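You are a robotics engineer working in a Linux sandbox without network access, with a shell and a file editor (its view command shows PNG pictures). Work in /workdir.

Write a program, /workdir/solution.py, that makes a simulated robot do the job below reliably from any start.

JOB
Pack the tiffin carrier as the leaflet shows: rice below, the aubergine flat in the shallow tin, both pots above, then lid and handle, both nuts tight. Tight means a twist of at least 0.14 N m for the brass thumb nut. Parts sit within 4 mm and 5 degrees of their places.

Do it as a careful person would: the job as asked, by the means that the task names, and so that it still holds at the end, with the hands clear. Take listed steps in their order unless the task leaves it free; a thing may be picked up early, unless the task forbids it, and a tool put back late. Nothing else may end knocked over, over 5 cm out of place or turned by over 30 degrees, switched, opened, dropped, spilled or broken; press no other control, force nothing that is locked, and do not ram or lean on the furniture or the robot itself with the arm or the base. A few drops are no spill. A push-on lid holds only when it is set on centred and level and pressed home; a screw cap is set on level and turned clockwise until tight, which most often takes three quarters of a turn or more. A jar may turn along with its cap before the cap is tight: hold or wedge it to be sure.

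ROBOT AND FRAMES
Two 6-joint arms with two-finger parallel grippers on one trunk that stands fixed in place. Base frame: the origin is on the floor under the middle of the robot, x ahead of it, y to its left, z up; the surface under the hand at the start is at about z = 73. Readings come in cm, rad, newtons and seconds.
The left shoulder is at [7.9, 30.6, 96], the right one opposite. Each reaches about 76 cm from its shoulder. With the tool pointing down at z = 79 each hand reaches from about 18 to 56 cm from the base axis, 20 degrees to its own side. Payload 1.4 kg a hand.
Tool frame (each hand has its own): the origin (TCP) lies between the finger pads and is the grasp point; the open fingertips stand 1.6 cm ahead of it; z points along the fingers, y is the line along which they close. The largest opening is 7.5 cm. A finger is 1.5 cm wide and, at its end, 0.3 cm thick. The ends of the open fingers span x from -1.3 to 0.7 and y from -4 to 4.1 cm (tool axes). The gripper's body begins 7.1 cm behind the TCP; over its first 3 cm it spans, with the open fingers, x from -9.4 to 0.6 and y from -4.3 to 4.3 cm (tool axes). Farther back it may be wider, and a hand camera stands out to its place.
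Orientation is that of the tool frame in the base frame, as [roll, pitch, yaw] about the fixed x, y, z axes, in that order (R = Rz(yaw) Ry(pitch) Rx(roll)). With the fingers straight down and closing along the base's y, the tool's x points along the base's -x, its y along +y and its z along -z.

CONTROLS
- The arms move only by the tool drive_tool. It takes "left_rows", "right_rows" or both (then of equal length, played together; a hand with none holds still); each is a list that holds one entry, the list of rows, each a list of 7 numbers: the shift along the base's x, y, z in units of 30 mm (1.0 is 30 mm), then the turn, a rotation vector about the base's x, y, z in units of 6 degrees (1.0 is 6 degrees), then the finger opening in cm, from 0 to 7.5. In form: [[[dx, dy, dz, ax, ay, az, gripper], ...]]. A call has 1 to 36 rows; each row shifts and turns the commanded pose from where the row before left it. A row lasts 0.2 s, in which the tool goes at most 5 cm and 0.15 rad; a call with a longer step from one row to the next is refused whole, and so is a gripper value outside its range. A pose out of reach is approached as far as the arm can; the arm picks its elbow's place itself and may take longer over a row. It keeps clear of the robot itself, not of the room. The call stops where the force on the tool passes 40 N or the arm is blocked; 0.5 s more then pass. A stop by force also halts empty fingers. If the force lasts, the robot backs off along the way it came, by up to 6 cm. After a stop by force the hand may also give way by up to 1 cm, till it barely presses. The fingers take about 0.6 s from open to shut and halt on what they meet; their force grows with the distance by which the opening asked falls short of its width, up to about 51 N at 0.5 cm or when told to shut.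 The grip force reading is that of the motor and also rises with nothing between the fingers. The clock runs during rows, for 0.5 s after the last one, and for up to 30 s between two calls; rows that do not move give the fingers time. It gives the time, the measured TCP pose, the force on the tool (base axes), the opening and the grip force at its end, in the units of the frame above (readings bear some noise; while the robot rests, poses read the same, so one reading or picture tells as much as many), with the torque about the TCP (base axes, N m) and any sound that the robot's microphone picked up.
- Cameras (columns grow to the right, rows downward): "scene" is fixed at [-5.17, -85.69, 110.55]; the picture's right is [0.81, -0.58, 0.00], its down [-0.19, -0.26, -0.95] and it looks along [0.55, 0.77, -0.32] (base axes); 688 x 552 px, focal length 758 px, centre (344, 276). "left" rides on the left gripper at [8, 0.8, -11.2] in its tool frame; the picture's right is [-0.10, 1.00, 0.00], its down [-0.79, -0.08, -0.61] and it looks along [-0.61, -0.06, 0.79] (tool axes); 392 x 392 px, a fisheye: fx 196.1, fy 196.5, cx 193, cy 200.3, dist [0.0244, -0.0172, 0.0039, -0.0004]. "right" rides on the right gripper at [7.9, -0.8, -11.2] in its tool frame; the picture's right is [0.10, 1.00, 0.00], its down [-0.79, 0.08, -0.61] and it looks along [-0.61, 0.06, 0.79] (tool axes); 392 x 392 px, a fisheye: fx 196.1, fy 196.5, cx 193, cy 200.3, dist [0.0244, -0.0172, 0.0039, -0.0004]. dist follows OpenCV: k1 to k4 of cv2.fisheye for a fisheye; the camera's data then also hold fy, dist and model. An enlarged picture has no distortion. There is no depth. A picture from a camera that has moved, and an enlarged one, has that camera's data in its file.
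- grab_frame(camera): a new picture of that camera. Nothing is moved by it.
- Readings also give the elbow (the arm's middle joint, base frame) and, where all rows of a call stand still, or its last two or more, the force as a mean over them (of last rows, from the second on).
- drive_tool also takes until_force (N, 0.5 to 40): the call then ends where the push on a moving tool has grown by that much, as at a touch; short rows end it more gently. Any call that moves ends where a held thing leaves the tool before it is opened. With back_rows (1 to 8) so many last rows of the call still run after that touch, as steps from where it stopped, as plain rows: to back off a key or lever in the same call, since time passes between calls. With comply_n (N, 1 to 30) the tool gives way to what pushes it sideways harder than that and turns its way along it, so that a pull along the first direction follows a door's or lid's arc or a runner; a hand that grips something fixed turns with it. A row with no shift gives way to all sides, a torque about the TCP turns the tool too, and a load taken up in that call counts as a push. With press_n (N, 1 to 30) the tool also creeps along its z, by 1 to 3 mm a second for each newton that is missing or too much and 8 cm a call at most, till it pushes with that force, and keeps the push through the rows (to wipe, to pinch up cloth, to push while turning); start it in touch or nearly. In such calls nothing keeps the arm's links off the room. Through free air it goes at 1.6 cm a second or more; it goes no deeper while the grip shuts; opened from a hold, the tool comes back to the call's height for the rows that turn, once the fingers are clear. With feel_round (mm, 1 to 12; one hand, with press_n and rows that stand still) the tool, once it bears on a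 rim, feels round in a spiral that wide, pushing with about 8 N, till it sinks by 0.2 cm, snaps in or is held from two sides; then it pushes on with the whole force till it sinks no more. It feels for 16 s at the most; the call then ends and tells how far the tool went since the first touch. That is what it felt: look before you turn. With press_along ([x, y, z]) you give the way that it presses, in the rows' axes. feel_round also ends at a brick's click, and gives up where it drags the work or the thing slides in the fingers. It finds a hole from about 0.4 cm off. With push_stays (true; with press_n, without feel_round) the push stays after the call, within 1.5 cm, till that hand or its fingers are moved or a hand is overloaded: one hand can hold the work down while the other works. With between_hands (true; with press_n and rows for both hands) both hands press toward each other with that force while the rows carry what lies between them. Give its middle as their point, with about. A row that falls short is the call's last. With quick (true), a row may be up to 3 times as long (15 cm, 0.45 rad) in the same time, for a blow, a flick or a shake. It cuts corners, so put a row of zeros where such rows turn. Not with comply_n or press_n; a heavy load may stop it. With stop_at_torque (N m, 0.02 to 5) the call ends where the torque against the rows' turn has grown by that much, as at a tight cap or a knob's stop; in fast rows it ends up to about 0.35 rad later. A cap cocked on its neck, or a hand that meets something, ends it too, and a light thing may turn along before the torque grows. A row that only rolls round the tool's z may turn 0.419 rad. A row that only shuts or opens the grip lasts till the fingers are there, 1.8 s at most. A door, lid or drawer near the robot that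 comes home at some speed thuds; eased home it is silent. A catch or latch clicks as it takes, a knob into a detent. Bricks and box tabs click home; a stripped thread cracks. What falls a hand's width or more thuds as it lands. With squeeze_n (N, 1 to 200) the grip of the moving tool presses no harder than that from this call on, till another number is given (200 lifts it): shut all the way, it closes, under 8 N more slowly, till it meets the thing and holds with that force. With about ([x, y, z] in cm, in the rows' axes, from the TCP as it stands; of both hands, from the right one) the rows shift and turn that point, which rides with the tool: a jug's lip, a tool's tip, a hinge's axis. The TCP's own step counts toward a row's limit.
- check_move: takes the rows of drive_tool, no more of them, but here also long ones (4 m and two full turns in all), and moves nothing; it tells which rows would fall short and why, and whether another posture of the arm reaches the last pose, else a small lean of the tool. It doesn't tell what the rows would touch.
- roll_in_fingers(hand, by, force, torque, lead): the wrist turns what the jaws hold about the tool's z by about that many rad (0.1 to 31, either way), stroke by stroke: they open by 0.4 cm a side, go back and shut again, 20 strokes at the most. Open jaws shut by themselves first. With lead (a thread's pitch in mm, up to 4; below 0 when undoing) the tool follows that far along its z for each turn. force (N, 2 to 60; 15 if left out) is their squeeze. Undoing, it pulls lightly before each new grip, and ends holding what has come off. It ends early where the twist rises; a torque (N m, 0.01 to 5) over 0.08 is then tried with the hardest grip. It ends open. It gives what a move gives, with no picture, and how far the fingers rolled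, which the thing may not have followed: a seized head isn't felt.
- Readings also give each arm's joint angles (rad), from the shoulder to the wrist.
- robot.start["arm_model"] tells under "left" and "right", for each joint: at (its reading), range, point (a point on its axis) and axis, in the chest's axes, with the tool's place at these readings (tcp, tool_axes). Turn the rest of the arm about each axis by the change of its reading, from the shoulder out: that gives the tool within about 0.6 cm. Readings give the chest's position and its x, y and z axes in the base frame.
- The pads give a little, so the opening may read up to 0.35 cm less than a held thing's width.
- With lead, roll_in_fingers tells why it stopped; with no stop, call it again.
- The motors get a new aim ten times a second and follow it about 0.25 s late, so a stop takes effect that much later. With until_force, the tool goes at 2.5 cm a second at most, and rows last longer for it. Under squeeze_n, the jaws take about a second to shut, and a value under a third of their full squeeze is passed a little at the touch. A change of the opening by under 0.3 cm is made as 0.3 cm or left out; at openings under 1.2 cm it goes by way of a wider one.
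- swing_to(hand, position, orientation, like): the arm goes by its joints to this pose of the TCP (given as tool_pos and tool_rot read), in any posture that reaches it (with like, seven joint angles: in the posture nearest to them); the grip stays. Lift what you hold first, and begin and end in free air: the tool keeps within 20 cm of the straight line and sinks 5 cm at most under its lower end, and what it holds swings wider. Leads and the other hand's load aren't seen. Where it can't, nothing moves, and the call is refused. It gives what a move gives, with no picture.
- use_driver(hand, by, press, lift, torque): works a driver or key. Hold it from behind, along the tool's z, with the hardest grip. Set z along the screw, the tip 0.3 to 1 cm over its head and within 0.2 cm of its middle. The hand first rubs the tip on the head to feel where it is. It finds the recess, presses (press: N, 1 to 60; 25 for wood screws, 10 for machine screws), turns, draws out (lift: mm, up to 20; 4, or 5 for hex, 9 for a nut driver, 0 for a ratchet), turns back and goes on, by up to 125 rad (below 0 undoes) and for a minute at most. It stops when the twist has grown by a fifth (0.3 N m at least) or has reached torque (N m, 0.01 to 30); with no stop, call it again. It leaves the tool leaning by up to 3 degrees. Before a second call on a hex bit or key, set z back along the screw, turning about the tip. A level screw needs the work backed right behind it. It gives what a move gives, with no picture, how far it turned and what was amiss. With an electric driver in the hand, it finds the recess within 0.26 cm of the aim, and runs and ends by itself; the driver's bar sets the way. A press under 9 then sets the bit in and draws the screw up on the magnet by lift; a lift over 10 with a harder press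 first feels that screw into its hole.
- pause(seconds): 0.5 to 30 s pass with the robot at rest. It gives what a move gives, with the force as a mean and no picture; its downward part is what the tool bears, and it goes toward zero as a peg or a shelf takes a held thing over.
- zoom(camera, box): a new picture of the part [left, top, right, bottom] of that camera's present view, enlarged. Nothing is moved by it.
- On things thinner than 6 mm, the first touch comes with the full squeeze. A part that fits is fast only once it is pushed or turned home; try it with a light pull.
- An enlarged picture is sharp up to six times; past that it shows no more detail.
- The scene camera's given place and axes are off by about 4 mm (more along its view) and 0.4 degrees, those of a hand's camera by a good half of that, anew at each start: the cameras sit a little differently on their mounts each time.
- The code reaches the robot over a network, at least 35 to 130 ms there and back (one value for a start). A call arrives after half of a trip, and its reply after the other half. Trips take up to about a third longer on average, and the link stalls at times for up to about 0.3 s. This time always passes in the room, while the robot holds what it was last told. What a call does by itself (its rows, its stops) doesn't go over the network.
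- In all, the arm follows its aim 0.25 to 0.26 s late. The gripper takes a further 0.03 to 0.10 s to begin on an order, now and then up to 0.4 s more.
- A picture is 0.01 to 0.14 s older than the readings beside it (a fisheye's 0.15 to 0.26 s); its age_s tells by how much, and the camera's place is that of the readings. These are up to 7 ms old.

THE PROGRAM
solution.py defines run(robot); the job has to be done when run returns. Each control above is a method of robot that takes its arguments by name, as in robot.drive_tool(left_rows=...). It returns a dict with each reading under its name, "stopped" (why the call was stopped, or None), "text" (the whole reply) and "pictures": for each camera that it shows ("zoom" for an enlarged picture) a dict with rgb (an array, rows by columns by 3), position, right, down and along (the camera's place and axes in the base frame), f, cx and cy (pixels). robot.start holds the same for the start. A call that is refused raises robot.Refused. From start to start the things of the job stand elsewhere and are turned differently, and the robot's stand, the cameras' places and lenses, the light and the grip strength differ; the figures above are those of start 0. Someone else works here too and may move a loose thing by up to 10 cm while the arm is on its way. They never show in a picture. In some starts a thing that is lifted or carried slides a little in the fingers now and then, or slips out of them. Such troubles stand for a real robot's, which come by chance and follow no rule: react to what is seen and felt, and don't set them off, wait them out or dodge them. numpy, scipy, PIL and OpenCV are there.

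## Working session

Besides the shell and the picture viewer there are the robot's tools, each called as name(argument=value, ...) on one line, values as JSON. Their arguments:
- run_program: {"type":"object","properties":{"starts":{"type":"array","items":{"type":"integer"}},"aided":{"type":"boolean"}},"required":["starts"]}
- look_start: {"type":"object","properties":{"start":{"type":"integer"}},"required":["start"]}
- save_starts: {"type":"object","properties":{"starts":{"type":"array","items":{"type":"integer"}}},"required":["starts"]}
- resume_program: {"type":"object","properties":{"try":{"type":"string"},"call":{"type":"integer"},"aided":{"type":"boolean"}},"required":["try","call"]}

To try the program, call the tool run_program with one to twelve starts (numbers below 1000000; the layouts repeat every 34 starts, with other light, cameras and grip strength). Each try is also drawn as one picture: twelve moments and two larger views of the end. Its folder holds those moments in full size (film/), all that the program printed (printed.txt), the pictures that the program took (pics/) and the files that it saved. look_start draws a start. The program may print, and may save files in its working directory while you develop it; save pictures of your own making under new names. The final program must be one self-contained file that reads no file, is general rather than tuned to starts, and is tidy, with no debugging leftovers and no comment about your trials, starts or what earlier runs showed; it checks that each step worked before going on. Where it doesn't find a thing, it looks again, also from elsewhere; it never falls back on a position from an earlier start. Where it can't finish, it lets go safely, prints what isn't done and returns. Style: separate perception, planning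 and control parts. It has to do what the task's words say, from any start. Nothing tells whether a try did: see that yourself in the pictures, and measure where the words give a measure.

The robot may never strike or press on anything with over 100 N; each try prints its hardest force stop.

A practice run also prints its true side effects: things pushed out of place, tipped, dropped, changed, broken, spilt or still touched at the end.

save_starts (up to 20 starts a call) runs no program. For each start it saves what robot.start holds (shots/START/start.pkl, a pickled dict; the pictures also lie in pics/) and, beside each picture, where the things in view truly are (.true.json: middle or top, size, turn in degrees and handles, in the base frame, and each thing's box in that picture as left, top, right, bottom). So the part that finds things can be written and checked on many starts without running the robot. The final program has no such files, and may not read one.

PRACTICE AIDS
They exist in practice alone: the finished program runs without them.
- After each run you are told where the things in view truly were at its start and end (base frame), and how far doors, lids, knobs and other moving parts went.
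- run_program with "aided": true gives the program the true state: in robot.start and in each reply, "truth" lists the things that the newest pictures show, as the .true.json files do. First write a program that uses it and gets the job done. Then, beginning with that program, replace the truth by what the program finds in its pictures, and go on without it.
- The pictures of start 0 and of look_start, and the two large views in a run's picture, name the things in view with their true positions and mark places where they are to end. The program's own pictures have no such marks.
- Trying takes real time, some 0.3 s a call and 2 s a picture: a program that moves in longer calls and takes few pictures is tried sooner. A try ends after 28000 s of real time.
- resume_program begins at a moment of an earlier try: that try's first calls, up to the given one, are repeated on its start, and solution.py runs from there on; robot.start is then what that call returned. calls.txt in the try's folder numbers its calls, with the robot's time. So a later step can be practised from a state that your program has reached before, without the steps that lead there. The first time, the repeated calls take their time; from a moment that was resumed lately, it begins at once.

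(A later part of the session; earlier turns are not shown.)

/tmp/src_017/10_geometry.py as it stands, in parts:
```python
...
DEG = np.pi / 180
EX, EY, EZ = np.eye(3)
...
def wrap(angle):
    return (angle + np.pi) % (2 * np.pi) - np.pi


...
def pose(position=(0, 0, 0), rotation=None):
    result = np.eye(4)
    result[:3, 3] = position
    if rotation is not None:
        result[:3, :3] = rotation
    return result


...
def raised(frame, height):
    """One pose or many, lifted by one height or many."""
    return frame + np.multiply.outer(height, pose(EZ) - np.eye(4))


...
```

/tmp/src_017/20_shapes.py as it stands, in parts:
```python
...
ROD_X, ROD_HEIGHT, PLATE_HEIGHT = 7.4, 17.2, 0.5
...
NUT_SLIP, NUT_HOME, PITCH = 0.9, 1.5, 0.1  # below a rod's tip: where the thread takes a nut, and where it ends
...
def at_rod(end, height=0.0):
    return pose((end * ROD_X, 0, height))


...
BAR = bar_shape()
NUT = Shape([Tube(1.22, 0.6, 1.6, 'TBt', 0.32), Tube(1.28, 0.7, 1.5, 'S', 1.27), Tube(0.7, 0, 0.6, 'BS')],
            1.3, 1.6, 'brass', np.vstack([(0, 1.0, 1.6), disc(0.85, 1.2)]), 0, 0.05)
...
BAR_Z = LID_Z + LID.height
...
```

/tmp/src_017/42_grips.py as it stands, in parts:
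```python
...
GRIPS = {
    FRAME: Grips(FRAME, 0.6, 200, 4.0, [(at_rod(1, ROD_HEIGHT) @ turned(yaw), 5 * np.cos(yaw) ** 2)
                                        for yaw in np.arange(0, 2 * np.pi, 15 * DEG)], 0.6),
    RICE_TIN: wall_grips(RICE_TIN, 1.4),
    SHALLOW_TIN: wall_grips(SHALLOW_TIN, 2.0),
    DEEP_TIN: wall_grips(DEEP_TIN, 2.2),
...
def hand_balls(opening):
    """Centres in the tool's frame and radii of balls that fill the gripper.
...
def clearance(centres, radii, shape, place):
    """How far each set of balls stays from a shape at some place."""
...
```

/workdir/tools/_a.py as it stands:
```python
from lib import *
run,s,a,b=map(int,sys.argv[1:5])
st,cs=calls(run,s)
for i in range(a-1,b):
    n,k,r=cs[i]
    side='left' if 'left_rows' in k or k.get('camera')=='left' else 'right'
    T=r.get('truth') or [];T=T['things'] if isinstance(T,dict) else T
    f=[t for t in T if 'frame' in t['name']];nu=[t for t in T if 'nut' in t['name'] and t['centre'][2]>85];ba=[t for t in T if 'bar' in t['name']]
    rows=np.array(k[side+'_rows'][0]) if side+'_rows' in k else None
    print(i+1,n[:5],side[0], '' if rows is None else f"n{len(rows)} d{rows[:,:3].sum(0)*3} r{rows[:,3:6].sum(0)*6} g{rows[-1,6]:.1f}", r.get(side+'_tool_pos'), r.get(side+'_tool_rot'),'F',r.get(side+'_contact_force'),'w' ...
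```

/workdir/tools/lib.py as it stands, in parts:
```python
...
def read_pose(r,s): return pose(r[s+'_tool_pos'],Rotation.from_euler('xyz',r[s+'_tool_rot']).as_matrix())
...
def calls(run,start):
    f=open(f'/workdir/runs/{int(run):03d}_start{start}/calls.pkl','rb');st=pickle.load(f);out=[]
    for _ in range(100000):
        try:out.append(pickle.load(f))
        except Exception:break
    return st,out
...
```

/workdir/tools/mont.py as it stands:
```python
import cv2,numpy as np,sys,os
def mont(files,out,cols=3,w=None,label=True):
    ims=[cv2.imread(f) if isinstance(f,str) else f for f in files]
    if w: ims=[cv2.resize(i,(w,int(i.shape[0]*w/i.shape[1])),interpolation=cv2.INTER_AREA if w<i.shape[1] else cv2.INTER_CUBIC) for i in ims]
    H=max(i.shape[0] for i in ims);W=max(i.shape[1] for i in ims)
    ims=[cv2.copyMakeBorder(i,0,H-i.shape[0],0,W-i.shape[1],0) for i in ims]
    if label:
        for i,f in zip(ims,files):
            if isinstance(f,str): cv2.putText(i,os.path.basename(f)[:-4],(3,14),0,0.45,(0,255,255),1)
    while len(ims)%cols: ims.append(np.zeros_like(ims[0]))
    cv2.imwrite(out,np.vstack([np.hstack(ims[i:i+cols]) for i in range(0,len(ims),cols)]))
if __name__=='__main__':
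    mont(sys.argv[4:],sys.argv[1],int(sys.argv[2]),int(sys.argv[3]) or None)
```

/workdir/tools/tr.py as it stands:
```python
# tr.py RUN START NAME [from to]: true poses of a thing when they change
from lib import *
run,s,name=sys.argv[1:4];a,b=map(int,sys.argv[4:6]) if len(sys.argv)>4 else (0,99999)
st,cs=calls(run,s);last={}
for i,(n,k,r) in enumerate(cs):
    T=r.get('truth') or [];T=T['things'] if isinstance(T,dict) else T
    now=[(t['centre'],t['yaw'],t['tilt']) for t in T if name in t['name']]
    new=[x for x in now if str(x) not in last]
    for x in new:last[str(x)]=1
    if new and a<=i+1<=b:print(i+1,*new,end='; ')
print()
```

```bash
cd /workdir; P=1 W=130 tools/lg 17 58 655 722 | cut -c1-1800; python3 tools/_a.py 17 58 668 681 | cut -c1-220
```

```text
[c681 p291] SETBACK the fingers missed the nut
[c681 p291] STEP g []; went right [36.2 -17.2 94.6] hd33 ln-0 room0.28 off [.5 .01]; p291 boar 89 bar! 25v73p57 fram! 25v58p100 plat 93 nut! 6v98p0 ; p292 boar 69 bar! 32s10v72p60 fram! 21v72p100 plat 94 nut! 36s35v100p24 ; p293 fram! 25v21p100 bar! 33v23p80 ~nut 89v100p94 
[c688 p294] obs nut rel [-8.77 1.29 16.] ax[-13.5 13.6] y1.7 TRUE [-7.24 -.04 15.83] t0 y-79.0 F[33.5, -11.6, 82.8] -88.0 0; s(0.3) 2.31/20.6 .21/1.3; s(0.15) .71/1.3 .09/1.2; grip right .0 -> 2.52 16.8; sw1.96 T0.03 y76 z90.8 F-88; sw-1.96 T-.03 y78 z90.8 F-88; p294 fram! 27s11v30p100 bar! 28v96p78 nut! 35v96p27 ; s(0.15) .91/3.2 .19/0.4 .07/0.4; grip right .0 -> 2.49 17.1; sw1.97 T0.09 y-44 z90.7 F-88; sw-1.97 T0.00 y-44 z90.7 F-88; p295 boar 88 fram! 22v82p100 bar 56s28 plat 82 nut 62 ; s(0.15) .97/0.6 .22/0.9 .15/0.7; grip right .0 -> 2.46 18.0
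[c707 p296] STOPPED drive_tool stopped in row 3 (right hand): the torque grew by the amount asked; the commanded pose is now the m; sw1.97 T-.03 y-48 z90.7 F-88; p296 boar 94 fram 47s16 bar 53 plat 93 nut! 36v100p68 ; sw-.12 T-.02 y-48 z90.7 F-88; p297 boar 89 fram 53 bar 60 plat 90 nut! 33v100p69 ; s(0.15) .60/2.6 .10/0.9; grip right .0 -> 2.16 57.4; sw0.05 T0.14 y-57 z90.7 F-87; sw0.05 T0.12 y-59 z90.7 F-87; sw0.05 T0.12 y-61 z90.7 F-87; p298 boar 92 fram 54 bar 57 plat 90 nut! 39v100p79 ; sw0.05 T0.08 y-64 z90.7 F-87
[c719 p299] STOPPED drive_tool stopped in row 4 (right hand): the held thing left the tool; the commanded pose is now the measured; sw0.05 T0.01 y-34 z90.7 F-87; sw0.05 T0.04 y-34 z90.7 F-87; sw0.05 T0.02 y-34 z90.7 F-87; p299 boar 83 fram 53 bar 55 plat 92 nut 46 ; sw0.05 T0.03 y-34 z90.7 F-87; sw0.05 T0.00 y-34 z90.7 F-87; sw0.05 T0.01 y-34 z90.7 F-87; sw0.05 T0.04 y-34 z90.7 F-87; p300 boar 89 fram 57 bar 57 plat 92 nut! 11v31p1 ; sw0.05 T0.01 y-34 z90.7 F-87; sw0.05 T0.01 y-34 z90.7 F-87; sw0.05 T0.02 y-34 z90.7 F-87; sw0.05 T0.04 y-34 z90.7 F-87; p301 boar 89 fram 56 bar 58 plat 93 nut! 12v26p0 ; sw0.05 T-.01 y-34 z90.7 F-87; sw0.05 T0.01 y-34 z90.7 F-87; sw0.05 T-.01 y-34 z90.7 F-87; sw0.05 T0.03 y-34 z90.7 F-87; p302 boar 91 fram 55 bar 55 plat 92 nut! 7v26p0 ; sw0.05 T0.01 y-34 z90.7 F-87; sw0.05 T0.04 y-34 z90.7 F-87; sw0.05 T0.03 y-34 z90.7 F-87; sw0.05 T0.01 y-34 z90.7 F-87; p303 boar 90 bar 61 fram 56 plat 92 nut! 22v24p1 ; sw0.05 T0.01 y-34 z90.7 F-87; sw0.05 T0.01 y-34 z90.7 F-87; sw0.05 T0.04 y-34 z90.7 F-87; sw0.05 T0.01 y-34 z90.7 F-87; p304 boar 93 bar 62 fram 52 nut! 12v18p0 ; sw0.05 T0.02 y-34 z90.7 F-87; sw0.05 T-.02 y-34 z90.7 F-87; sw0.05 T0.04 y-34 z90.7 F-87; sw0.05 T0.00 y-34 z90.7 F-87; p305 boar 95 bar 58 fram 46 nut! 17v13p100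 ; sw0.05 T0.00 y-34 z90.7 F-87; sw0.05 T0.02 y-34 z90.7 F-87; sw0.05 T0.05 y-34 z90.7 F-87; sw0.05 T0.04 y-34 z90.7 F-87; p306 boar 92 bar 59 fram 44 nut! 11v11p100 ; sw0.05 T0.06 y-34 z90.7 F-87; sw0.05 T0.05 y-34 z90.7 F-87; sw0.05 T0.02 y-34 z90.7 F-87; sw0.05 T0.02 y-34 z90.7 F-87; p307 boar 91 bar 62 fram 45s24 nut! 16v28p36 ; sw0.05 T0.03 y-34 z90.7 F-87; sw0.05 T0.05 y-34 z90.7 F-87; p308 boar 94 bar 64 fram 65s35 nut 71s19 ; sw-1.97 T-.29 y-30 z90.7 F-87; p309 boar 94 bar 63 fram 71s20 nut! 26v65p66 
668 drive r n5 d[-0.78 -1.2  -0.28] r[-4.75  2.2   1.16] g4.5 [35.58, -18.0, 91.7] [3.114, -0.014, -1.19] F [4.1, 1.3, 1.5] w 4.51 [([32.7, -9.0], -63.0), ([36.1, -15.6], 16.0)]
669 drive r n6 d[-0.22  0.84  0.07] r[ 2.57  0.72 -2.14] g4.5 [35.47, -17.85, 91.7] [3.11, 0.0, -1.215] F [-0.2, -0.7, -1.7] w 4.51 [([32.7, -9.0], -63.0), ([36.1, -15.6], 16.0)]
670 drive r n5 d[-0.11  0.7   0.07] r[ 1.91  0.19 -0.72] g4.5 [35.38, -17.54, 91.86] [3.114, 0.012, -1.232] F [2.7, -2.5, -1.3] w 4.51 [([32.7, -9.0], -63.0), ([36.1, -15.6], 16.0)]
671 drive r n3 d[-0.02  0.4  -0.1 ] r[-0.06  0.11  0.65] g4.5 [35.37, -17.15, 91.82] [3.112, 0.016, -1.225] F [0.3, -3.0, 0.0] w 4.51 [([32.7, -9.0], -63.0), ([36.1, -15.6], 18.0)]
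672 drive r n2 d[0. 0. 0.] r[0. 0. 0.] g0.0 [36.04, -16.64, 91.78] [-3.14, 0.025, -1.222] F [5.2, -1.1, 2.9] w 2.46 [([32.7, -9.1], -64.0), ([36.0, -15.7], 30.0)]
673 drive r n17 d[-1.72 -0.58  0.31] r[  -5.07    4.61 -194.97] g0.0 [33.4, -17.18, 91.96] [3.073, -0.023, 1.658] F [5.2, 0.8, -2.1] w 2.49 [([33.8, -11.4], -89.0), ([34.0, -18.8], -162.0)]
674 drive r n2 d[0. 0. 0.] r[0. 0. 0.] g4.5 [32.64, -17.41, 91.96] [3.102, -0.017, 1.654] F [3.2, 0.6, 0.3] w 4.48 [([33.8, -11.4], -89.0), ([34.0, -18.8], -162.0)]
675 drive r n17 d[ 1.72  0.58 -0.31] r[  5.07  -4.61 194.97] g4.5 [35.99, -15.7, 91.78] [-3.129, 0.067, -1.259] F [6.2, 4.8, 8.3] w 4.42 [([33.4, -11.5], -87.0), ([33.6, -19.1], -161.0)]
676 grab_ r  None None F None w None [([33.4, -11.5], -87.0), ([33.6, -19.0], -161.0)]
677 drive r n3 d[-0.76 -1.36 -0.15] r[-2.3   1.73  2.06] g4.5 [35.37, -16.5, 91.81] [3.129, 0.054, -1.206] F [6.8, 4.9, 12.2] w 4.42 [([33.0, -11.8], -87.0), ([32.9, -19.7], -161.0)]
678 drive r n3 d[-0.11 -0.6  -0.16] r[-1.21  0.43 -1.  ] g4.5 [34.93, -17.45, 91.61] [3.094, 0.037, -1.217] F [4.4, 3.8, 9.8] w 4.42 [([32.8, -12.0], -87.0), ([32.5, -20.1], -161.0)]
679 drive r n3 d[0.35 0.36 0.05] r[-0.  0.  0.] g4.5 [35.04, -17.31, 91.57] [3.082, 0.033, -1.217] F [2.0, 3.0, 6.9] w 4.45 [([32.8, -12.0], -87.0), ([32.6, -20.0], -161.0)]
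680 drive r n3 d[0.24 0.23 0.09] r[ 0.16 -0.28  0.13] g4.5 [35.1, -17.13, 91.57] [3.082, 0.033, -1.215] F [1.6, 2.2, 4.6] w 4.45 [([32.8, -11.9], -86.0), ([32.7, -19.9], -161.0)]
681 drive r n2 d[0. 0. 0.] r[0. 0. 0.] g0.0 [34.84, -17.04, 91.49] [3.07, 0.04, -1.21] F [4.3, 5.6, 5.1] w 0.0 [([33.4, -11.3], -86.0), ([33.9, -18.7], -165.0)]
```

```bash
cd /workdir; P=1 W=130 tools/lg 17 47 690 850 | cut -c1-2200
```

```text
[c728 p358] STOPPED drive_tool stopped in row 7 (left hand): the held thing left the tool; the commanded pose is now the measured ; sw3.39 T-.02 y-47 z90.9 F159; p358 boar 72 bar! 16v53p48 fram! 12s9v63p100 plat 97 nut 73 ; sw-1.46 T-.01 y-50 z90.9 F159; p359 boar 99 fram 59s19 bar! 34v17p0 plat 93 nut 64 ; s(0.15) 2.87/12.5 .27/0.8 .11/0.6; grip left .0 -> 2.48 59.8; sw0.05 T0.05 y-51 z90.9 F159; sw0.05 T0.06 y-53 z90.9 F159; sw0.05 T0.08 y-57 z90.9 F159; p360 boar 82 fram 64 bar! 36v24p96 plat 95 nut 65 ; sw0.05 T0.08 y-60 z90.9 F159; sw0.05 T0.07 y-63 z90.9 F159; sw0.05 T0.07 y-65 z90.9 F159; sw0.05 T0.07 y-68 z90.9 F159; p361 boar 75 bar 53 fram 52s28 plat 95 nut 72 ; sw0.05 T0.05 y-71 z90.9 F159; sw0.05 T0.04 y-74 z90.8 F159; sw0.05 T0.07 y-76 z90.8 F159; sw0.05 T0.08 y-79 z90.8 F159; p362 boar 77 bar 45 fram 52s47 plat 96 nut 76 ; sw0.05 T0.05 y-82 z90.8 F159; sw0.05 T0.07 y-85 z90.8 F159; sw0.05 T0.11 y-88 z90.8 F159; sw0.05 T0.07 y-91 z90.8 F159; p363 boar 83 fram 63 bar! 16v16p39 plat 96 nut 78 ; sw0.05 T0.03 y-93 z90.8 F159; sw0.05 T0.05 y-96 z90.8 F159; sw0.05 T0.06 y-99 z90.8 F159; sw0.05 T0.04 y-102 z90.8 F159; p364 boar 84 fram 60 bar! 42v29p65 plat 97 nut 52 ; sw0.05 T0.05 y-105 z90.8 F159; sw0.05 T0.08 y-108 z90.8 F159; sw0.05 T0.07 y-111 z90.8 F159; sw0.05 T0.08 y-113 z90.8 F159; p365 boar 92 fram 61 bar 49 plat 97 nut 63 ; sw0.05 T0.04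 y-116 z90.8 F159; sw0.05 T0.07 y-119 z90.8 F159; sw0.05 T0.06 y-122 z90.8 F159; sw0.05 T0.03 y-124 z90.8 F159; p366 boar 92 fram 65 bar 47 plat 97 nut 53 ; sw0.05 T0.02 y-127 z90.8 F159; sw0.05 T0.02 y-130 z90.8 F159; sw0.05 T0.03 y-133 z90.8 F159; sw0.05 T0.10 y-136 z90.8 F159; p367 boar 97 bar 57 fram 57s27 plat 94 nut 63 ; sw0.05 T0.09 y-138 z90.8 F159; sw0.05 T0.04 y-141 z90.8 F159; sw0.05 T0.07 y-144 z90.8 F159; sw0.05 T0.05 y-147 z90.8 F159; p368 boar 97 bar 47 fram 43s30 plat 89 nut 48 ; sw0.05 T0.03 y-150 z90.8 F159; sw0.05 T0.06 y-153 z90.8 F159; sw0.05 T0.05 y-155 z90.8 F159; sw0.05 T0.08 y-158 z90.8 F159; p369 boar 98 bar! 41v38p93 fram 55 nut 61 ; sw0.05 T0.09 y-161 z90.8 F159; sw0.05 T0.06 y-164 z90.8 F159; sw0.05 T0.06 y-167 z90.8 F159; sw0.05 T0.07 y-169 z90.8 F159; p370 boar 97 bar 57 fram 50s11 n
[c829 p379] STOPPED drive_tool stopped in row 1 (left hand): the held thing left the tool; the commanded pose is now the measured ; grip left .0 -> .0 46.2
[c829 p379] SETBACK the fingers missed the nut
[c829 p379] STEP g []; went left [26. 25. 99.5] hd-79 ln45 room0.17 off [.31 .02]; p379 boar 71 bar! 18v59p55 fram! 11v69p100 plat 95 nut 76 ; p380 boar 82 fram! 24v85p100 bar! 21v92p28 ; p381 ?fram! 19s15v100p100 ; p382 ?fram! 41s29v94p100 
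[c838 p383] discover left | missing ['frame']; went right [27.2 .8 94.5] hd174 ln0 room0.11 off [.27 .01]; p383 ?fram! 13v96p100 ; p384 boar 72 bar! 10s10v67p73 fram! 15v39p100 plat 96 nut! 32v100p0 ; p385 fram 52 bar! 31v14p25 ~nut 60s10v55p79 
[c842 p386] obs nut rel [-5.72 -1.13 13.94] ax[-28.9 -1.6] y-.5 TRUE [-5.77 -4.32 15.85] t0 y-25.0 F[36.3, .6, 82.8] -166.0 0; s(0.3) 1.97/31.0 .08/1.0; s(0.15) .86/1.0 .11/0.9; grip right .0 -> .0 .0
[c845 p386] SETBACK the fingers missed the nut
[c845 p386] STEP g []; went right [26. -28. 99.5] hd77 ln35 room0.16 off [1.04 .06]; p386 fram! 12v29p100 bar! 14v58p60 ~nut! 41s17v100p90 ; p387 boar 93 fram! 15v85p100 bar! 19v90p45 plat 52 ; p388 ?fram! 12v100p100 ; p389 ?fram! 14v85p100 ; p390 ?fram! 23v99p100 
```

```bash
cd /workdir; cp tools/_a.py tools/cl.py; cat > tools/strokes.py <<'E'
# strokes.py RUN: how far the frame moved in each turning call
from lib import *
run=int(sys.argv[1])
for d in sorted(glob.glob(f'/workdir/runs/{run:03d}_start*')):
    s=int(d.split('start')[1]);st,cs=calls(run,s);last=None;out=[];prev={};cur=None
    for i,(n,k,r) in enumerate(cs):
        T=r.get('truth') or [];T=T['things'] if isinstance(T,dict) else T
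        f=[t for t in T if 'frame' in t['name']]
        side='left' if 'left_rows' in k else 'right' if 'right_rows' in k else None
        if side and f and last:
            rows=np.array(k[side+'_rows'][0]);an=rows[:,5].sum()*6;p=read_pose(r,side)
            mv=np.linalg.norm(np.subtract(f[0]['centre'],last['centre']));dy=(f[0]['yaw']-last['yaw']+180)%360-180
            if 'quick' in k and abs(an)>30:
                to=np.subtract(f[0]['centre'],p[:3,3]);phi=wrap(np.arctan2(-p[1,0],-p[0,0])-np.arctan2(to[1],to[0]))/DEG
                key=(side,round(abs(an)/15))
                if an<0 and key!=cur: cur=key;out.append(f"\n   c{i+1} {side} {phi-an:.0f}..{phi:.0f}:")
                out.append(('T' if an<0 else 'r')+(f"({mv:.1f},{dy:.0f})" if mv>.25 or abs(dy)>1.5 else ''))
            elif cur and (mv>.25 or abs(dy)>1.5): out.append(f"[{'t' if 'quick' in k else 'g' if not rows[:,:6].any() else 'm'}{mv:.1f},{dy:.0f}]")
        if f:last=f[0]
    print(s,''.join(out))
E
timeout 500 python3 tools/strokes.py 17
```

```text
37 
   c664 right 200..65:TrTrTrTrTrTrTrTrTrTrTrTrTrTrTrTrTr
   c825 right 363..168:TrTrTrTrTrTrTrTrTrTrTrTr
44 
   c658 right 77..-118:TrTrTrTrTrTrTrTrTrTrTrT
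   c789 left 167..-27:TrTrTrTrTrTrTrTrTrTrTrTr
47 
   c680 left 60..-134:TrTrTrTrTrTrTrTr(6.2,60)[m3.9,-35][m0.2,-3][g0.8,-8]Trr(5.8,54)[m2.0,5][m0.2,4][g1.1,-2][m3.9,-28]
   c865 left 60..-34:T[t0.3,-1][m0.9,-2][m5.2,-20][m19.2,-74][m22.3,61][m0.9,-2][m24.1,-72][m23.7,86][m21.8,-79][m0.2,2][m1.4,12][m0.2,-2]
48 
   c684 left 181..-14:TrTrTrTrTrTrTrTrTrTrTrTr
   c814 right 104..14:TrTrTrTrTrTrTrTrTrTrTrTrTrTrTrTrTrTrTrTrTrTrTrTr
58 
   c625 right 19..-176:TrTrTrTrTrTr(0.3,3)TrTr(2.6,23)[m0.9,1]T(2.5,-25)r(0.5,2)[m0.6,0][m0.3,0][g1.1,0][g0.3,-2]
   c692 right -60..-172:TrTrTr
   c994 right 11..-174:TrTr[g0.2,2][t0.2,-2]TrTrTrTrTrTrTrTrTrTrTrTrTr
62 
74 
   c613 right 37..-158:TrTrTrTrTr(4.2,38)[m1.5,-7]TrrTrTrTrTrTr
   c829 left 124..-71:TrTrTrTrTrTrTrTrTrTrTrTr
76 
   c754 right 47..-147:TrTr(1.6,-14)[m1.0,0][m1.8,0][g2.9,-23]
85 
   c745 right 184..-11:TrTrTrTrTrTrTrTrTrTrTrTrTrTrTrTrTrTrTrTrTrTrTrTr
86 
   c631 right 348..153:TrTrTrTrTrTrTrTrTrTrTrTr[m0.3,-3][m1.1,-9][g0.3,-1][t0.4,-3][t0.2,-2]
   c822 right 92..2:TrTrTrTrTrTrTrTrTrTrTrTrTrTrTrTrTrTrTrTrTrTrTrTrT
90 
   c688 right 299..119:TrTrTrTrTrTrTrTrTrTrTrTrT
   c810 right 173..-22:TrTrTrTrTrTrTrTrTrTrTrT
98 
   c676 right 325..131:TrTrTrTrTrTrTrTrTrTrTrT
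   c795 right 197..63:TrTrTrTrTrTrTrTrTrTrTrTrTrTrTrTrT
```

```bash
cd /workdir; cat > tools/_a.py <<'E'
from lib import *
nut=at_rod(-1,ROD_HEIGHT-NUT_HOME);bar=pose(EZ*BAR_Z)
g=GRIPS[NUT].poses[:,0]
print('phi ',np.array([round(np.arctan2(-p[1,0],-p[0,0])/DEG) for p in g])[:13])
for op,lift in ((2.5,0),(3.9,0),(4.5,0),(2.5,1.4),(3.2,1.4),(3.9,1.4),(4.5,1.4),(3.9,2),(4.5,2)):
    c,r=hand_balls(op);t=raised(nut@g,lift)
    C=c@np.swapaxes(t[:,:3,:3],1,2)+t[:,None,:3,3]
    print(op,lift,clearance(C,r,BAR,bar)[:13])
E
python3 tools/_a.py; cat src/30_fit.py
```

```text
phi  [  0  15  30  45  60  75  90 105 120 135 150 165 180]
2.5 0 [0.66 0.42 0.41 0.61 0.66 0.66 0.66 0.66 0.66 0.66 0.66 0.66 0.66]
3.9 0 [0.73 0.66 0.3  0.09 0.61 0.66 0.66 0.66 0.66 0.66 0.66 0.66 0.73]
4.5 0 [ 1.03  0.81  0.3  -0.12  0.33  0.66  0.66  0.66  0.66  0.67  0.66  0.81  1.03]
2.5 1.4 [2.   1.53 1.23 1.33 1.77 2.   2.   2.   2.   2.   2.   2.   2.  ]
3.2 1.4 [2.   1.61 1.13 1.07 1.43 1.9  2.   2.   2.   2.   2.   2.   2.  ]
3.9 1.4 [2.   1.74 1.09 0.85 1.09 1.56 1.73 1.69 1.93 2.   2.   2.   2.  ]
4.5 1.4 [2.   1.88 1.11 0.7  0.81 1.26 1.45 1.43 1.75 2.   2.   2.   2.  ]
3.9 2 [2.   2.   1.46 1.17 1.3  1.67 1.83 1.8  2.   2.   2.   2.   2.  ]
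4.5 2 [2.   2.   1.47 1.02 1.03 1.38 1.54 1.52 1.83 2.   2.   2.   2.  ]
# =============================================================================
# Perception: pictures, and fitting a shape's outline to them
# =============================================================================

FAINT_EDGE, CLEAR_EDGE = 0.014, 0.05  # change of tone per pixel
FOODS = ('aubergine', 'dal', 'chutney')
COLOURED = (*FOODS, 'brass')
BOARD_COLOUR = np.array([0.83, 1.0, 0.79])
STEPS = [twist(1e-4 * axis) for axis in np.eye(6)]


def ramp(value, zero, one):
    return np.clip((value - zero) / (one - zero), 0, 1)


def kept(method):
    """Makes a view work out a layer only once."""
    def recall(view, paint):
        if (method, paint) not in view.layers:
            view.layers[method, paint] = method(view, paint)
        return view.layers[method, paint]
    return recall


class View:
    """One picture with its lens. Pixel centres lie at whole numbers."""

    BINS = 8

    def __init__(self, picture, gains=1.0):
        self.rgb = np.ascontiguousarray(picture['rgb'])
        self.size = np.array(self.rgb.shape[1::-1])
        self.focal = np.array([picture['f'], picture.get('fy', picture['f'])])
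        self.centre = np.array([picture['cx'], picture['cy']]) - 0.5
        self.lens = np.r_[picture['dist'][::-1], 1] if picture.get('model') == 'fisheye' else None
        axes = np.c_[picture['right'], picture['down'], picture['along']]
        self.reading = pose(picture['position'], rot(rotvec(axes)))
        self.smooth = cv2.GaussianBlur((self.rgb * gains).astype(np.float32), (0, 0), 0.9)
        self.layers = {}

    def project(self, points):
        """Pixels of points in the camera's frame, and which are in the picture."""
        across = np.hypot(points[..., 0], points[..., 1]) + 1e-9
        if self.lens is None:
            ahead = points[..., 2] > 0.1 * across
            scale = 1 / np.where(ahead, points[..., 2], 1)
        else:
            angle = np.minimum(np.arctan2(across, points[..., 2]), 1.5)
            ahead = angle < 1.03
            scale = angle * np.polyval(self.lens, angle * angle) / across
        pixels = points[..., :2] * scale[..., None] * self.focal + self.centre
        return pixels, ahead & ((pixels > 2) & (pixels < self.size - 3)).all(-1)

    def rays(self, pixels):
        flat = (np.asarray(pixels, float) - self.centre) / self.focal
        if self.lens is None:
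            return unit(np.concatenate([flat, np.ones_like(flat[..., :1])], -1))
        angle = radius = np.linalg.norm(flat, axis=-1, keepdims=True)
        for _ in range(4):
            angle = radius / np.polyval(self.lens, angle * angle)
        return np.concatenate([unit(flat) * np.sin(angle), np.cos(angle)], -1)

    @kept
    def paint(self, name):
        """How much each pixel looks like a material, from 0 to 1."""
        red, green, blue = np.moveaxis(np.log(self.smooth + 4), -1, 0)
        warm, gold = red - green, green - blue
        if name == 'green':
            return ramp(0.5 * gold.clip(max=0.35) - warm, 0.04, 0.2) * ramp(green, 3.0, 3.5)
        if name == 'board':
            return self.filled(self.paint('green'))
        if name == 'aubergine':
            return ramp(warm + gold, 0.75, 1.4) * ramp(gold, 0.35, 0.65)
        if name == 'dal':
            return ramp(gold, 0.65, 1.1) * ramp(warm, 0.6, 0.42)
        if name == 'chutney':
            return ramp(warm - 0.7 * gold, 0.12, 0.32) * ramp(gold, 1.1, 0.8)
        if name == 'brass':
            glare = ramp(gold, 0.1, 0.2) * ramp(green, 5.25, 5.4)
            return np.maximum(ramp(gold, 0.5, 0.8) * ramp(gold - warm, 0.4, 0.7), glare)
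        grey = ramp(np.hypot(2 * (warm - 0.07), gold - 0.08), 0.4, 0.22)
        if name == 'china':
            return grey * ramp(green, 4.5, 4.9)
        if name == 'empty':
            return grey - self.paint('rice')
        if name == 'rice':
            light = self.smooth[..., 1]
            grain = abs(cv2.GaussianBlur(light, (0, 0), 1.2) - cv2.GaussianBlur(light, (0, 0), 3))
            grain = cv2.medianBlur((20 * grain).clip(0, 255).astype(np.uint8), 21) / np.float32(20)
            return grey * ramp(green, 4.3, 4.7) * ramp(grain, 0.5, 1.0)
        return grey if name == 'steel' else np.ones_like(grey)

    def filled(self, layer):
        """A layer whose largest patch is made convex, so that what lies on it leaves no edges."""
        solid = (layer > 0.6).astype(np.uint8)
        contours = cv2.findContours(solid, cv2.RETR_EXTERNAL, cv2.CHAIN_APPROX_NONE)[0]
        if not contours:
            return layer
        rays = self.rays(max(contours, key=cv2.contourArea)[:, 0])
        flat = (rays[:, :2] / rays[:, 2:].clip(0.05)).astype(np.float32)
        hull = rays[cv2.convexHull(flat, returnPoints=False)[:, 0]]
        border = np.linspace(hull, np.roll(hull, -1, 0), 16, axis=1).reshape(-1, 3)
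        patch = cv2.fillPoly(0 * layer, [self.project(border)[0].round().astype(np.int32)], 1)
        return np.maximum(layer, cv2.erode(patch, np.ones((5, 5), np.uint8)))

    @kept
    def tints(self, paint):
        """Layers of colour that light and shade leave alone, in which a thing of some paint stands out."""
        if paint == 'board':
            return 1.5 * self.paint(paint)
        red, green, blue = np.moveaxis(np.log(self.smooth + 8), -1, 0)
        tint = np.dstack([red - green - 0.07, green - blue - 0.08])
        return np.dstack([1.3 * tint / np.sqrt((tint ** 2).sum(-1, keepdims=True) + 0.25),
                          (0.3 if paint == 'aubergine' else 0.8) * self.paint(paint)])

    @kept
    def tones(self, paint):
        """Layers whose changes mark edges. As logarithms, they keep their contrast in shade."""
        return blend(np.log(self.smooth + 12), paint, paint and self.tints(paint))

    def profiles(self, paint, lines):
        """The tones along lines of pixels, each against the mean of its line."""
        colours = sample(self.smooth, lines) + 12
        return blend(colours / colours.mean(1, keepdims=True), paint,
                     paint and sample(self.tints(paint), lines))

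    @kept
    def edge_distances(self, paint):
        """For each direction, how far every pixel is from an edge that faces that way."""
        strength, facing = gradients(self.tones(paint))
        edges = cv2.Canny((1e4 * strength * np.cos(facing)).astype(np.int16),
                          (1e4 * strength * np.sin(facing)).astype(np.int16),
                          1e4 * FAINT_EDGE, 2e4 * FAINT_EDGE, L2gradient=True) > 0
        layers = [edges & (np.cos(2 * (facing - k * np.pi / self.BINS)) > 0.75)
                  for k in range(self.BINS)]
        return np.array([cv2.distanceTransform((~layer).astype(np.uint8), cv2.DIST_L2, 3)
                         for layer in layers]).clip(0, 999).astype(np.float16)


def blend(colours, name, tints):
    """The layers in which the edges of a thing of some paint show best."""
    red, green, blue = np.moveaxis(colours, -1, 0)
    light = (red + green + blue) / 3
    if name is None:
        return np.dstack([light, 2 * (red - green), green - blue])
    return np.dstack([0.7 * light * (name in COLOURED), tints])


def gradients(layers):
    """Strength and direction of the change in a picture of several layers."""
    dx = cv2.Sobel(layers, cv2.CV_32F, 1, 0, scale=1 / 8)
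    dy = cv2.Sobel(layers, cv2.CV_32F, 0, 1, scale=1 / 8)
    cosine, sine = (dx * dx - dy * dy).sum(-1), (2 * dx * dy).sum(-1)
    return np.hypot(cosine, sine) ** 0.5, np.arctan2(sine, cosine) / 2


def sample(layers, pixels):
    pixels = pixels.astype(np.float32)
    return cv2.remap(layers, pixels[..., 0], pixels[..., 1], cv2.INTER_LINEAR,
                     borderMode=cv2.BORDER_REPLICATE)


class Trace:
    """The part of a shape's outline and face that a picture shows."""

    def __init__(self, view, shape, placed, screens):
        self.view, self.placed, self.paint = view, placed, shape.paint
        self.layer = shape.paint if shape.paint in (*COLOURED, 'board') else None
        eye = inverse(placed)[:3, 3]
        points, tangents, curves = shape.outline(eye)
        facing = np.r_[~shape.hides(eye, points, -0.03), np.ones(len(shape.face), bool)]
        points = np.vstack([points, shape.face])
        pixels, seen = view.project(carry(placed, points))
        seen &= facing
        for screen, frame, margin in screens:
            local = inverse(frame) @ placed
            seen[seen] = ~screen.hides(carry(local, eye), carry(local, points[seen]), margin)
        self.share, self.face = seen.sum() / max(facing.sum(), 1), shape.face[seen[len(curves):]]
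        seen = np.flatnonzero(seen[:len(curves)])
        self.points, self.pixels, self.curves = points[seen], pixels[seen], curves[seen]
        self.along = unit(self.shift(self.points + 0.01 * tangents[seen]))
        self.normals = np.c_[-self.along[:, 1], self.along[:, 0]]
        # Pixels moved per unit of the shape's own twist.
        self.motion = np.stack([self.shift(carry(step, self.points)) / 1e-4 for step in STEPS], -1)

    def shift(self, points):
        return self.view.project(carry(self.placed, points))[0] - self.pixels

    def cells(self, points, twists):
        moved = points + twists[:, None, :3] + np.cross(twists[:, None, 3:], points)
        pixels, shown = self.view.project(carry(self.placed, moved))
        pixels = np.where(shown[..., None], pixels + 0.5, 0).astype(int)
        return pixels[..., 1], pixels[..., 0], shown

    def nearness(self, twists, tolerance, stride=1):
        """For each twist, the share of the outline that comes near an edge."""
        rows, columns, shown = self.cells(self.points[::stride], twists)
        facing = np.arctan2(self.normals[::stride, 1], self.normals[::stride, 0])
        bins = np.round(facing / np.pi * View.BINS).astype(int) % View.BINS
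        away = self.view.edge_distances(self.layer)[bins, rows, columns].astype(float)
        return np.where(shown, 1 / (1 + (away / tolerance) ** 3), 0.25).mean(1)

    def painted(self, twists):
        """For each twist, the share of the face that shows its paint."""
        if not len(self.face):
            return np.ones(len(twists))
        rows, columns, shown = self.cells(self.face, twists)
        return np.where(shown, self.view.paint(self.paint)[rows, columns], 0.5).mean(1)

    def spill(self, shape):
        """The share of the shape's surroundings that has its own colour, or is as yellow as food."""
        border = cv2.convexHull(self.view.project(carry(self.placed, shape.skin()))[0].astype(np.float32))
        border = np.linspace(border, np.roll(border, 1, 0), 4, endpoint=False).reshape(1, -1, 2)
        inside, outside = (np.log(sample(self.view.smooth, size * border + (1 - size) * border.mean(1))[0] + 4)
                           for size in (0.6, 1.25))
        alike = ramp(np.linalg.norm(outside - np.median(inside, axis=0), axis=1), 0.4, 0.2)
        return np.maximum(alike, ramp(outside[:, 1] - outside[:, 2], 0.8, 1.2)).mean()

    def offsets(self, span):
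        """Pixels from each outline point to its edge, and how clear that edge is."""
        steps = np.arange(-span - 1, span + 1.1, 0.5)
        line = self.pixels[:, None] + steps[:, None] * self.normals[:, None]
        lines = np.hstack([line + side * self.along[:, None] for side in (-0.7, 0.7)])
        one, other = np.hsplit(self.view.profiles(self.layer, lines), 2)
        tones = (one + other) / 2
        change = np.linalg.norm(tones[:, 2:] - tones[:, :-2], axis=-1)
        before, peak, after = change[:, :-2], change[:, 1:-1], change[:, 2:]
        slant = np.linalg.norm(one - other, axis=-1)[:, 2:-2] / 1.4
        place = steps[2:-2] + 0.25 * (after - before) / np.maximum(2 * peak - before - after, 1e-9)
        found = (peak >= before) & (peak > after) & (peak > FAINT_EDGE) & (slant < 0.7 * peak)
        merit = found * np.minimum(peak, 3 * CLEAR_EDGE) ** 0.5 * np.exp(-(steps[2:-2] / span) ** 2)
        best = np.arange(len(merit)), merit.argmax(1)
        return (np.where(found[best], place[best], 0),
                found[best] * np.minimum(peak[best] / CLEAR_EDGE, 1) ** 0.5)


class Fit:
    """A shape's pose in the frame of a camera, from one picture.

    `guess` and `spread` are the expected pose and the covariance of its twist.
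    `screens` lists (shape, pose, margin) of what may stand in the way.
    """

    def __init__(self, view, shape, guess, spread, screens=()):
        self.view, self.shape, self.screens = view, shape, screens
        self.guess, self.spread = guess, spread + 1e-9 * np.eye(6)
        self.stiffness = np.linalg.inv(self.spread)
        self.pose = guess
        self.quality = self.painted = self.share = self.surprise = 0
        self.information, self.pull = np.zeros((6, 6)), np.zeros(6)
        if self.search():
            self.refine()

    @property
    def merit(self):
        return self.quality + 0.5 * self.painted - 0.003 * self.surprise

    @property
    def good(self):
        """Enough to confirm a thing where it was expected."""
        return (self.quality > 0.42 and self.surprise < 60
                and (self.painted > 0.5 or self.quality > 0.62 or self.shape.paint not in COLOURED))

    @property
    def convincing(self):
        """Enough to name a thing that was not expected."""
        if self.shape.paint in COLOURED:
            return self.good and self.painted > 0.3 and self.quality > 0.82 - 0.25 * self.painted
        return self.good and self.painted > 0.6 and self.quality > (0.5 if self.shape.paint == 'any' else 0.58)

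    def trace(self):
        trace = Trace(self.view, self.shape, self.pose, self.screens)
        return trace if len(trace.points) > 8 else None

    def search(self):
        """Sifts random poses from coarse to fine; tells whether the shape is in view."""
        random = np.random.default_rng(0)
        root = np.linalg.cholesky(self.spread)
        elite, tolerance = np.zeros((1, 6)), np.inf
        for stage in range(7):
            trace = self.trace()
            if not trace:
                return False
            motion = trace.motion.reshape(-1, 6) @ root
            sizes, directions = np.linalg.eigh(2 * motion.T @ motion / len(motion))
            sizes = np.sqrt(sizes.clip(1e-9))
            if sizes[-1] < 1:
                break
            width = np.minimum(1.2 if stage == 0 else 0.7, tolerance / sizes)
            tolerance = max(1.5, min(tolerance / 1.7, sizes[-1] / 4))
            count = 900 if stage == 0 and sizes[-1] > 6 else 250
            twists = np.vstack([elite, elite[random.integers(len(elite), size=count)]
                                + (random.normal(size=(count, 6)) * width) @ (root @ directions).T])
            strain = twists + untwist(inverse(self.guess) @ self.pose)
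            score = (trace.nearness(twists, tolerance, 1 + len(trace.points) // 130)
                     + 0.5 * trace.painted(twists) - 0.003 * ((strain @ self.stiffness) * strain).sum(1))
            poses = [self.pose @ twist(twists[k]) for k in np.argsort(-score)[:10]]
            self.pose = poses[0]
            elite = np.array([untwist(inverse(self.pose) @ other) for other in poses])
            if tolerance == 1.5 and stage:
                break
        return True

    def refine(self):
        """Robust least squares on the distances from the outline to the edges."""
        for span in (5, 3.5, 2.5, 2.5):
            trace = self.trace()
            if not trace:
                return
            slope = np.einsum('ni,nij->nj', trace.normals, trace.motion)
            offset, trust = trace.offsets(span)
            member = (trace.curves == np.unique(trace.curves)[:, None]).astype(float)
            strain = untwist(inverse(self.guess) @ self.pose)
            noise = np.hypot(0.7, self.shape.roughness * np.linalg.norm(slope[:, :3], axis=1))
            rows = np.c_[slope, offset] / noise[:, None]
            step = np.zeros(6)
            for _ in range(4):
                miss = rows[:, 6] - rows[:, :6] @ step
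                weight = trust / (1 + (miss * 2.5 / span) ** 2)
                # Blur and chamfers shift a whole curve, so each curve may have a bias.
                sums = member @ (rows * weight[:, None])
                normal = rows.T @ (rows * weight[:, None]) - sums.T @ (sums / (member @ weight + 3)[:, None])
                step = np.linalg.solve(normal[:6, :6] + self.stiffness,
                                       normal[:6, 6] - self.stiffness @ strain)
            self.pose = self.pose @ twist(step)
        self.quality = np.mean(trust * np.exp(-0.5 * (miss / 1.2) ** 2))
        self.painted, self.share = trace.painted(step[None])[0], trace.share
        if self.shape is NUT:  # a patch of food or wood may look like brass, but does not stand out
            self.quality *= ramp(trace.spill(NUT), 0.6, 0.25)
        self.surprise = (strain + step) @ self.stiffness @ (strain + step)
        self.information, self.pull = normal[:6, :6], normal[:6, 6] - normal[:6, :6] @ step
```

```bash
cd /workdir; python3 tools/mont.py /tmp/m.jpg 3 520 runs/017_start76/dbg/{348,349}.jpg runs/017_start47/dbg/{356,357}.jpg runs/017_start58/dbg/{289,290}.jpg
```

```text
(no output)
```

View /tmp/m.jpg

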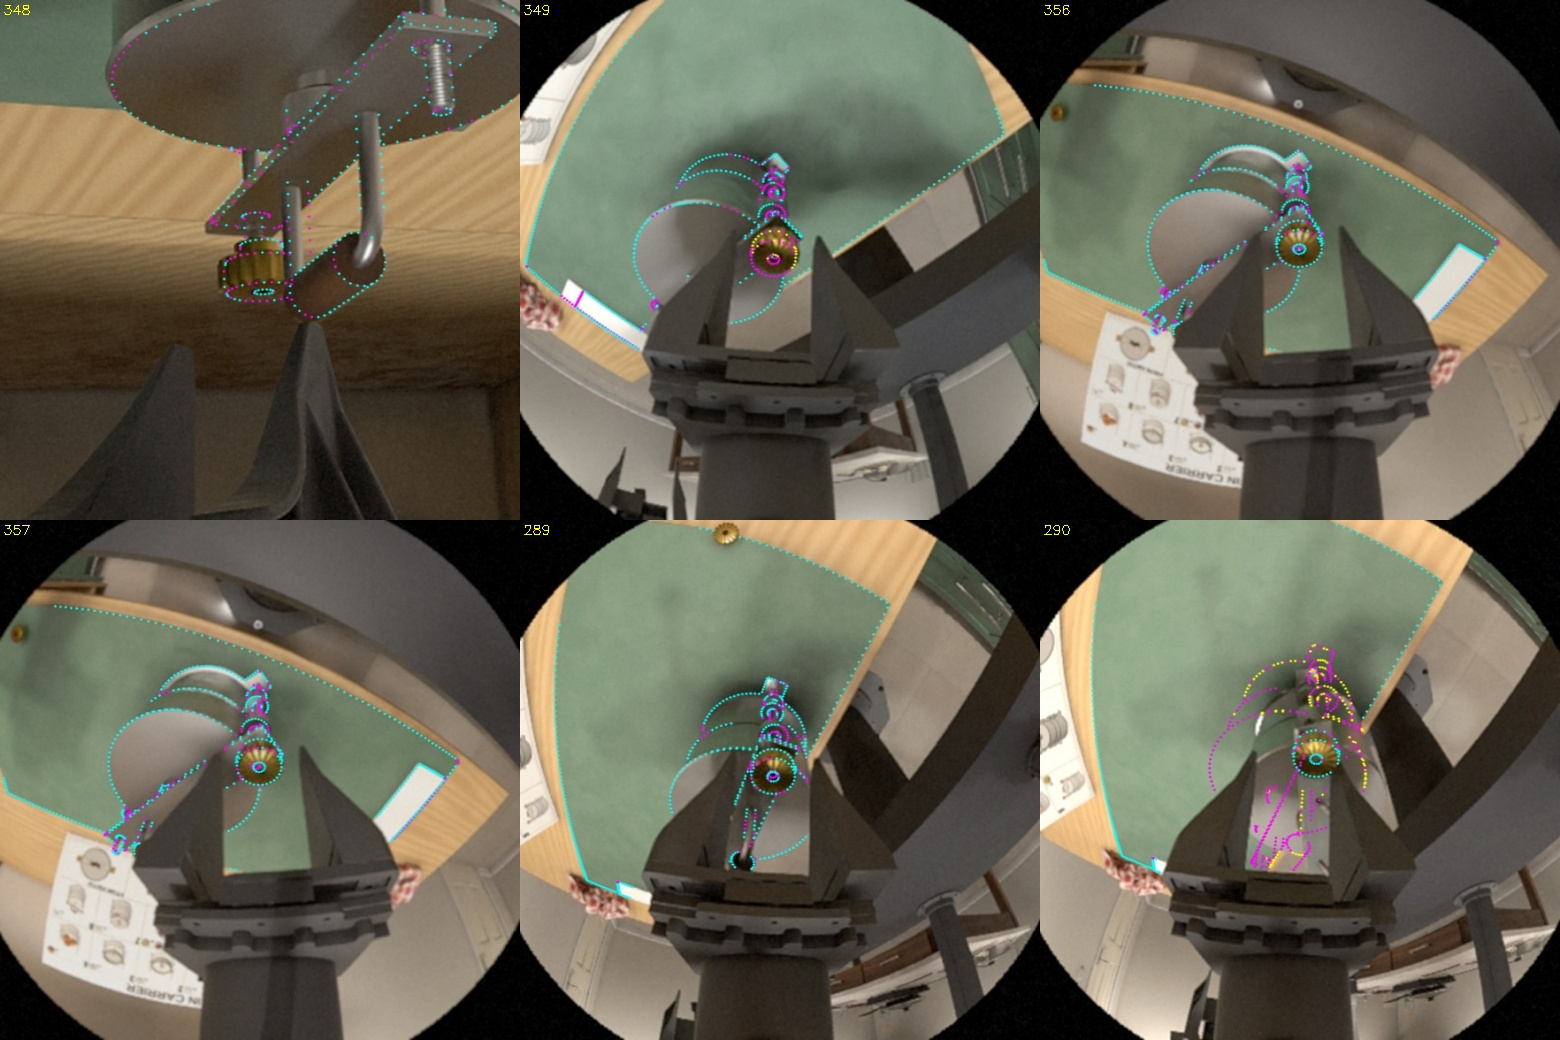

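```bash
cd /workdir; W=170 tools/lg 17 47 846 1010 | cut -c1-420 | head -60; python3 tools/tr.py 17 47 frame 840 1000
```

```text
[c855 p391] discover right | missing ['frame']; went left [27.2 -.6 92.4] hd-20 ln30 room0.87 off [.26 .02]
[c859 p394] obs nut rel [-5.04 -.84 15.88] ax[-27.6 -1.7] y-.4 TRUE [-5.7 -4.32 15.84] t0 y-19.0 F[36.3, .4, 82.8] -165.0 0; s(0.3) 1.15/2.2 .38/1.1 .18/1.0; s(0.15) .88/1.0 .37/0.8 .10/0.8; grip left .0 -> 2.48 17.1
[c865 p394] STOPPED drive_tool stopped in row 3 (left hand): the torque grew by the amount asked; the commanded pose is now the measured one; sw1.64 T0.01 y170 z90.8 F-165; sw-.08 T-.01 y172 z90.8 F-165; s(0.15) .54/3.7 .12/0.7; grip left .0 -> 2.45 60.5; sw0.04 T0.07 y171 z90.8 F-165; sw0.04 T0.06 y169 z90.8 F-165; sw0.04 T0.09 y167 z90.8 F-165; sw0.04 T0.09 y165 z90.8 F-164; sw0.04 T0.09 y163 z90.8 F-163; sw0.04 T0
[c905 p405] obs nut rel [-5. -.9 15.73] ax[-26.2 .7] y-.4 TRUE [-4.34 -5.9 15.83] t0 y-81.0 F[36.3, .0, 82.8] -166.0 0
[c905 p405] STEP pack ['nut']
[c905 p405] PICK nut right [26.3 -33.6 76.3] hd-60 ln-11 room0.68 cost1.8; open4.5; went left [26. 25. 99.5] hd-79 ln45 room0.17 off [.38 .02]
[c913 p410] discover left | missing ['frame']; went right [26.3 -33.6 80.8] hd-60 ln-11 room0.73 off [.17 .01]; s(0.5) .17/0.7
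[c916 p412] confirm nut [26.3 -33.6 75.] t0 err[-.3 -.2 -.] T0; s(0.5) 1.32/0.8 .08/0.4
[c919 p414] confirm nut [26.3 -33.6 75.] t0 err[-.3 -.2 -.] T0; s(0.15) .17/0.6 .01/0.6; s(0.08) .12/0.9 .05/0.9; grip right .0 -> 2.52 15.8
[c924 p414] INSERT nut right [39.8 -8.8 92.6] hd143 ln-11 room0.32; went right [39.8 -8.8 94.7] hd143 ln-11 room0.32 off [.17 .02]
[c929 p417] obs nut rel [7.24 -.06 18.41] ax[.2 .2] y58.8 TRUE [7.97 -4.95 18.3] t1 y43.0 F[36.3, .0, 82.8] -166.0 0
[c929 p417] SETBACK the frame is not where it was
[c929 p417] STEP g []
[c933 p421] discover left | missing ['frame']
[c936 p424] obs nut rel [7.26 -.08 18.41] ax[.2 .3] y58.9 TRUE [7.97 -4.95 18.3] t1 y43.0 F[36.3, .0, 82.8] -166.0 0
[c936 p424] SET DOWN nut [26.68 -48.63 72.82]; went right [26.7 -48.6 76.8] hd0 ln-11 room0.86 off [.42 .02]
[c939 p426] obs nut [27.1 -48.8 75.8] t1 err[-.4 -.1 .] T1; s(0.25) .83/1.4 .20/0.3
[c941 p426] release nut [26.5 -48.5 73.7] t1 err[-1. .2 -2.1] T1; open4.5
[c945 p428] confirm nut [26.5 -48.4 73.6] t0 err[-.4 -.2 -.2] T0; went right [28. -10. 99.5] hd60 ln32 room0.73 off [.18 .01]
[c955 p436] discover right | missing ['frame']; went right [34. -10. 99.5] hd30 ln32 room0.78 off [.42 .01]
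[c964 p444] discover right | missing ['frame']; went right [26. -28. 99.5] hd77 ln35 room0.16 off [.21 .03]; went left [22. 10. 99.5] hd-30 ln15 room0.39 off [.29 .02]
[c971 p449] discover left frame [57.2 1.8 88.] t25 err[20.9 1.8 5.2] T0 | missing []
[c971 p449] SITE (array([31.87, -11.07]), 30) []
[c971 p449] STEP move_frame []
[c971 p449] PICK frame left [55. 6.1 95.8] hd145 ln19 room-.79 costinf
[c971 p449] SETBACK no grip suits the frame
[c971 p449] STEP g []; went right [26. -28. 99.5] hd71 ln45 room0.18 off [.1 .01]; went left [46. 4. 99.5] hd-30 ln32 room0.69 off [.38 .02]
[c981 p457] discover left | missing ['frame']; went left [46. 10. 99.5] hd0 ln32 room0.65 off [.63 .02]
[c989 p464] discover left | missing ['frame']; went left [29. 19. 99.5] hd-85 ln55 room0.39 off [.34 .03]; went right [34. -10. 99.5] hd30 ln32 room0.78 off [.33 .02]
[c1001 p474] discover right | missing ['frame']; went right [46. -16. 99.5] hd-0 ln32 room0.71 off [.13 .]
[c1010 p482] discover right | missing ['frame']; went right [26. -28. 99.5] hd71 ln45 room0.18 off [.5 .03]; went left [34. 22. 99.5] hd-0 ln32 room0.71 off [.28 .03]
849 ([36.3, 0.4, 82.8], -165.0, 0); 876 ([36.2, 0.3, 82.9], -164.0, 1); 877 ([36.1, 0.3, 82.9], -163.0, 1); 878 ([36.1, 0.2, 83.0], -163.0, 2); 881 ([36.0, 0.1, 83.1], -163.0, 3); 882 ([36.0, 0.0, 83.1], -163.0, 3); 883 ([36.0, -0.1, 83.2], -163.0, 3); 884 ([36.0, -0.1, 83.2], -164.0, 3); 887 ([35.9, -0.1, 83.2], -164.0, 4); 888 ([35.9, -0.2, 83.2], -164.0, 4); 889 ([35.9, -0.2, 83.3], -164.0, 4); 891 ([35.9, -0.3, 83.3], -164.0, 4); 893 ([35.9, -0.4, 83.3], -164.0, 5); 894 ([36.0, -0.4, 83.2], -165.0, 4); 896 ([36.2, -0.2, 83.0], -166.0, 2); 897 ([36.2, -0.1, 82.9], -166.0, 1); 898 ([36.2, -0.1, 82.9], -166.0, 0); 899 ([36.3, 0.0, 82.8], -166.0, 0); 
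```

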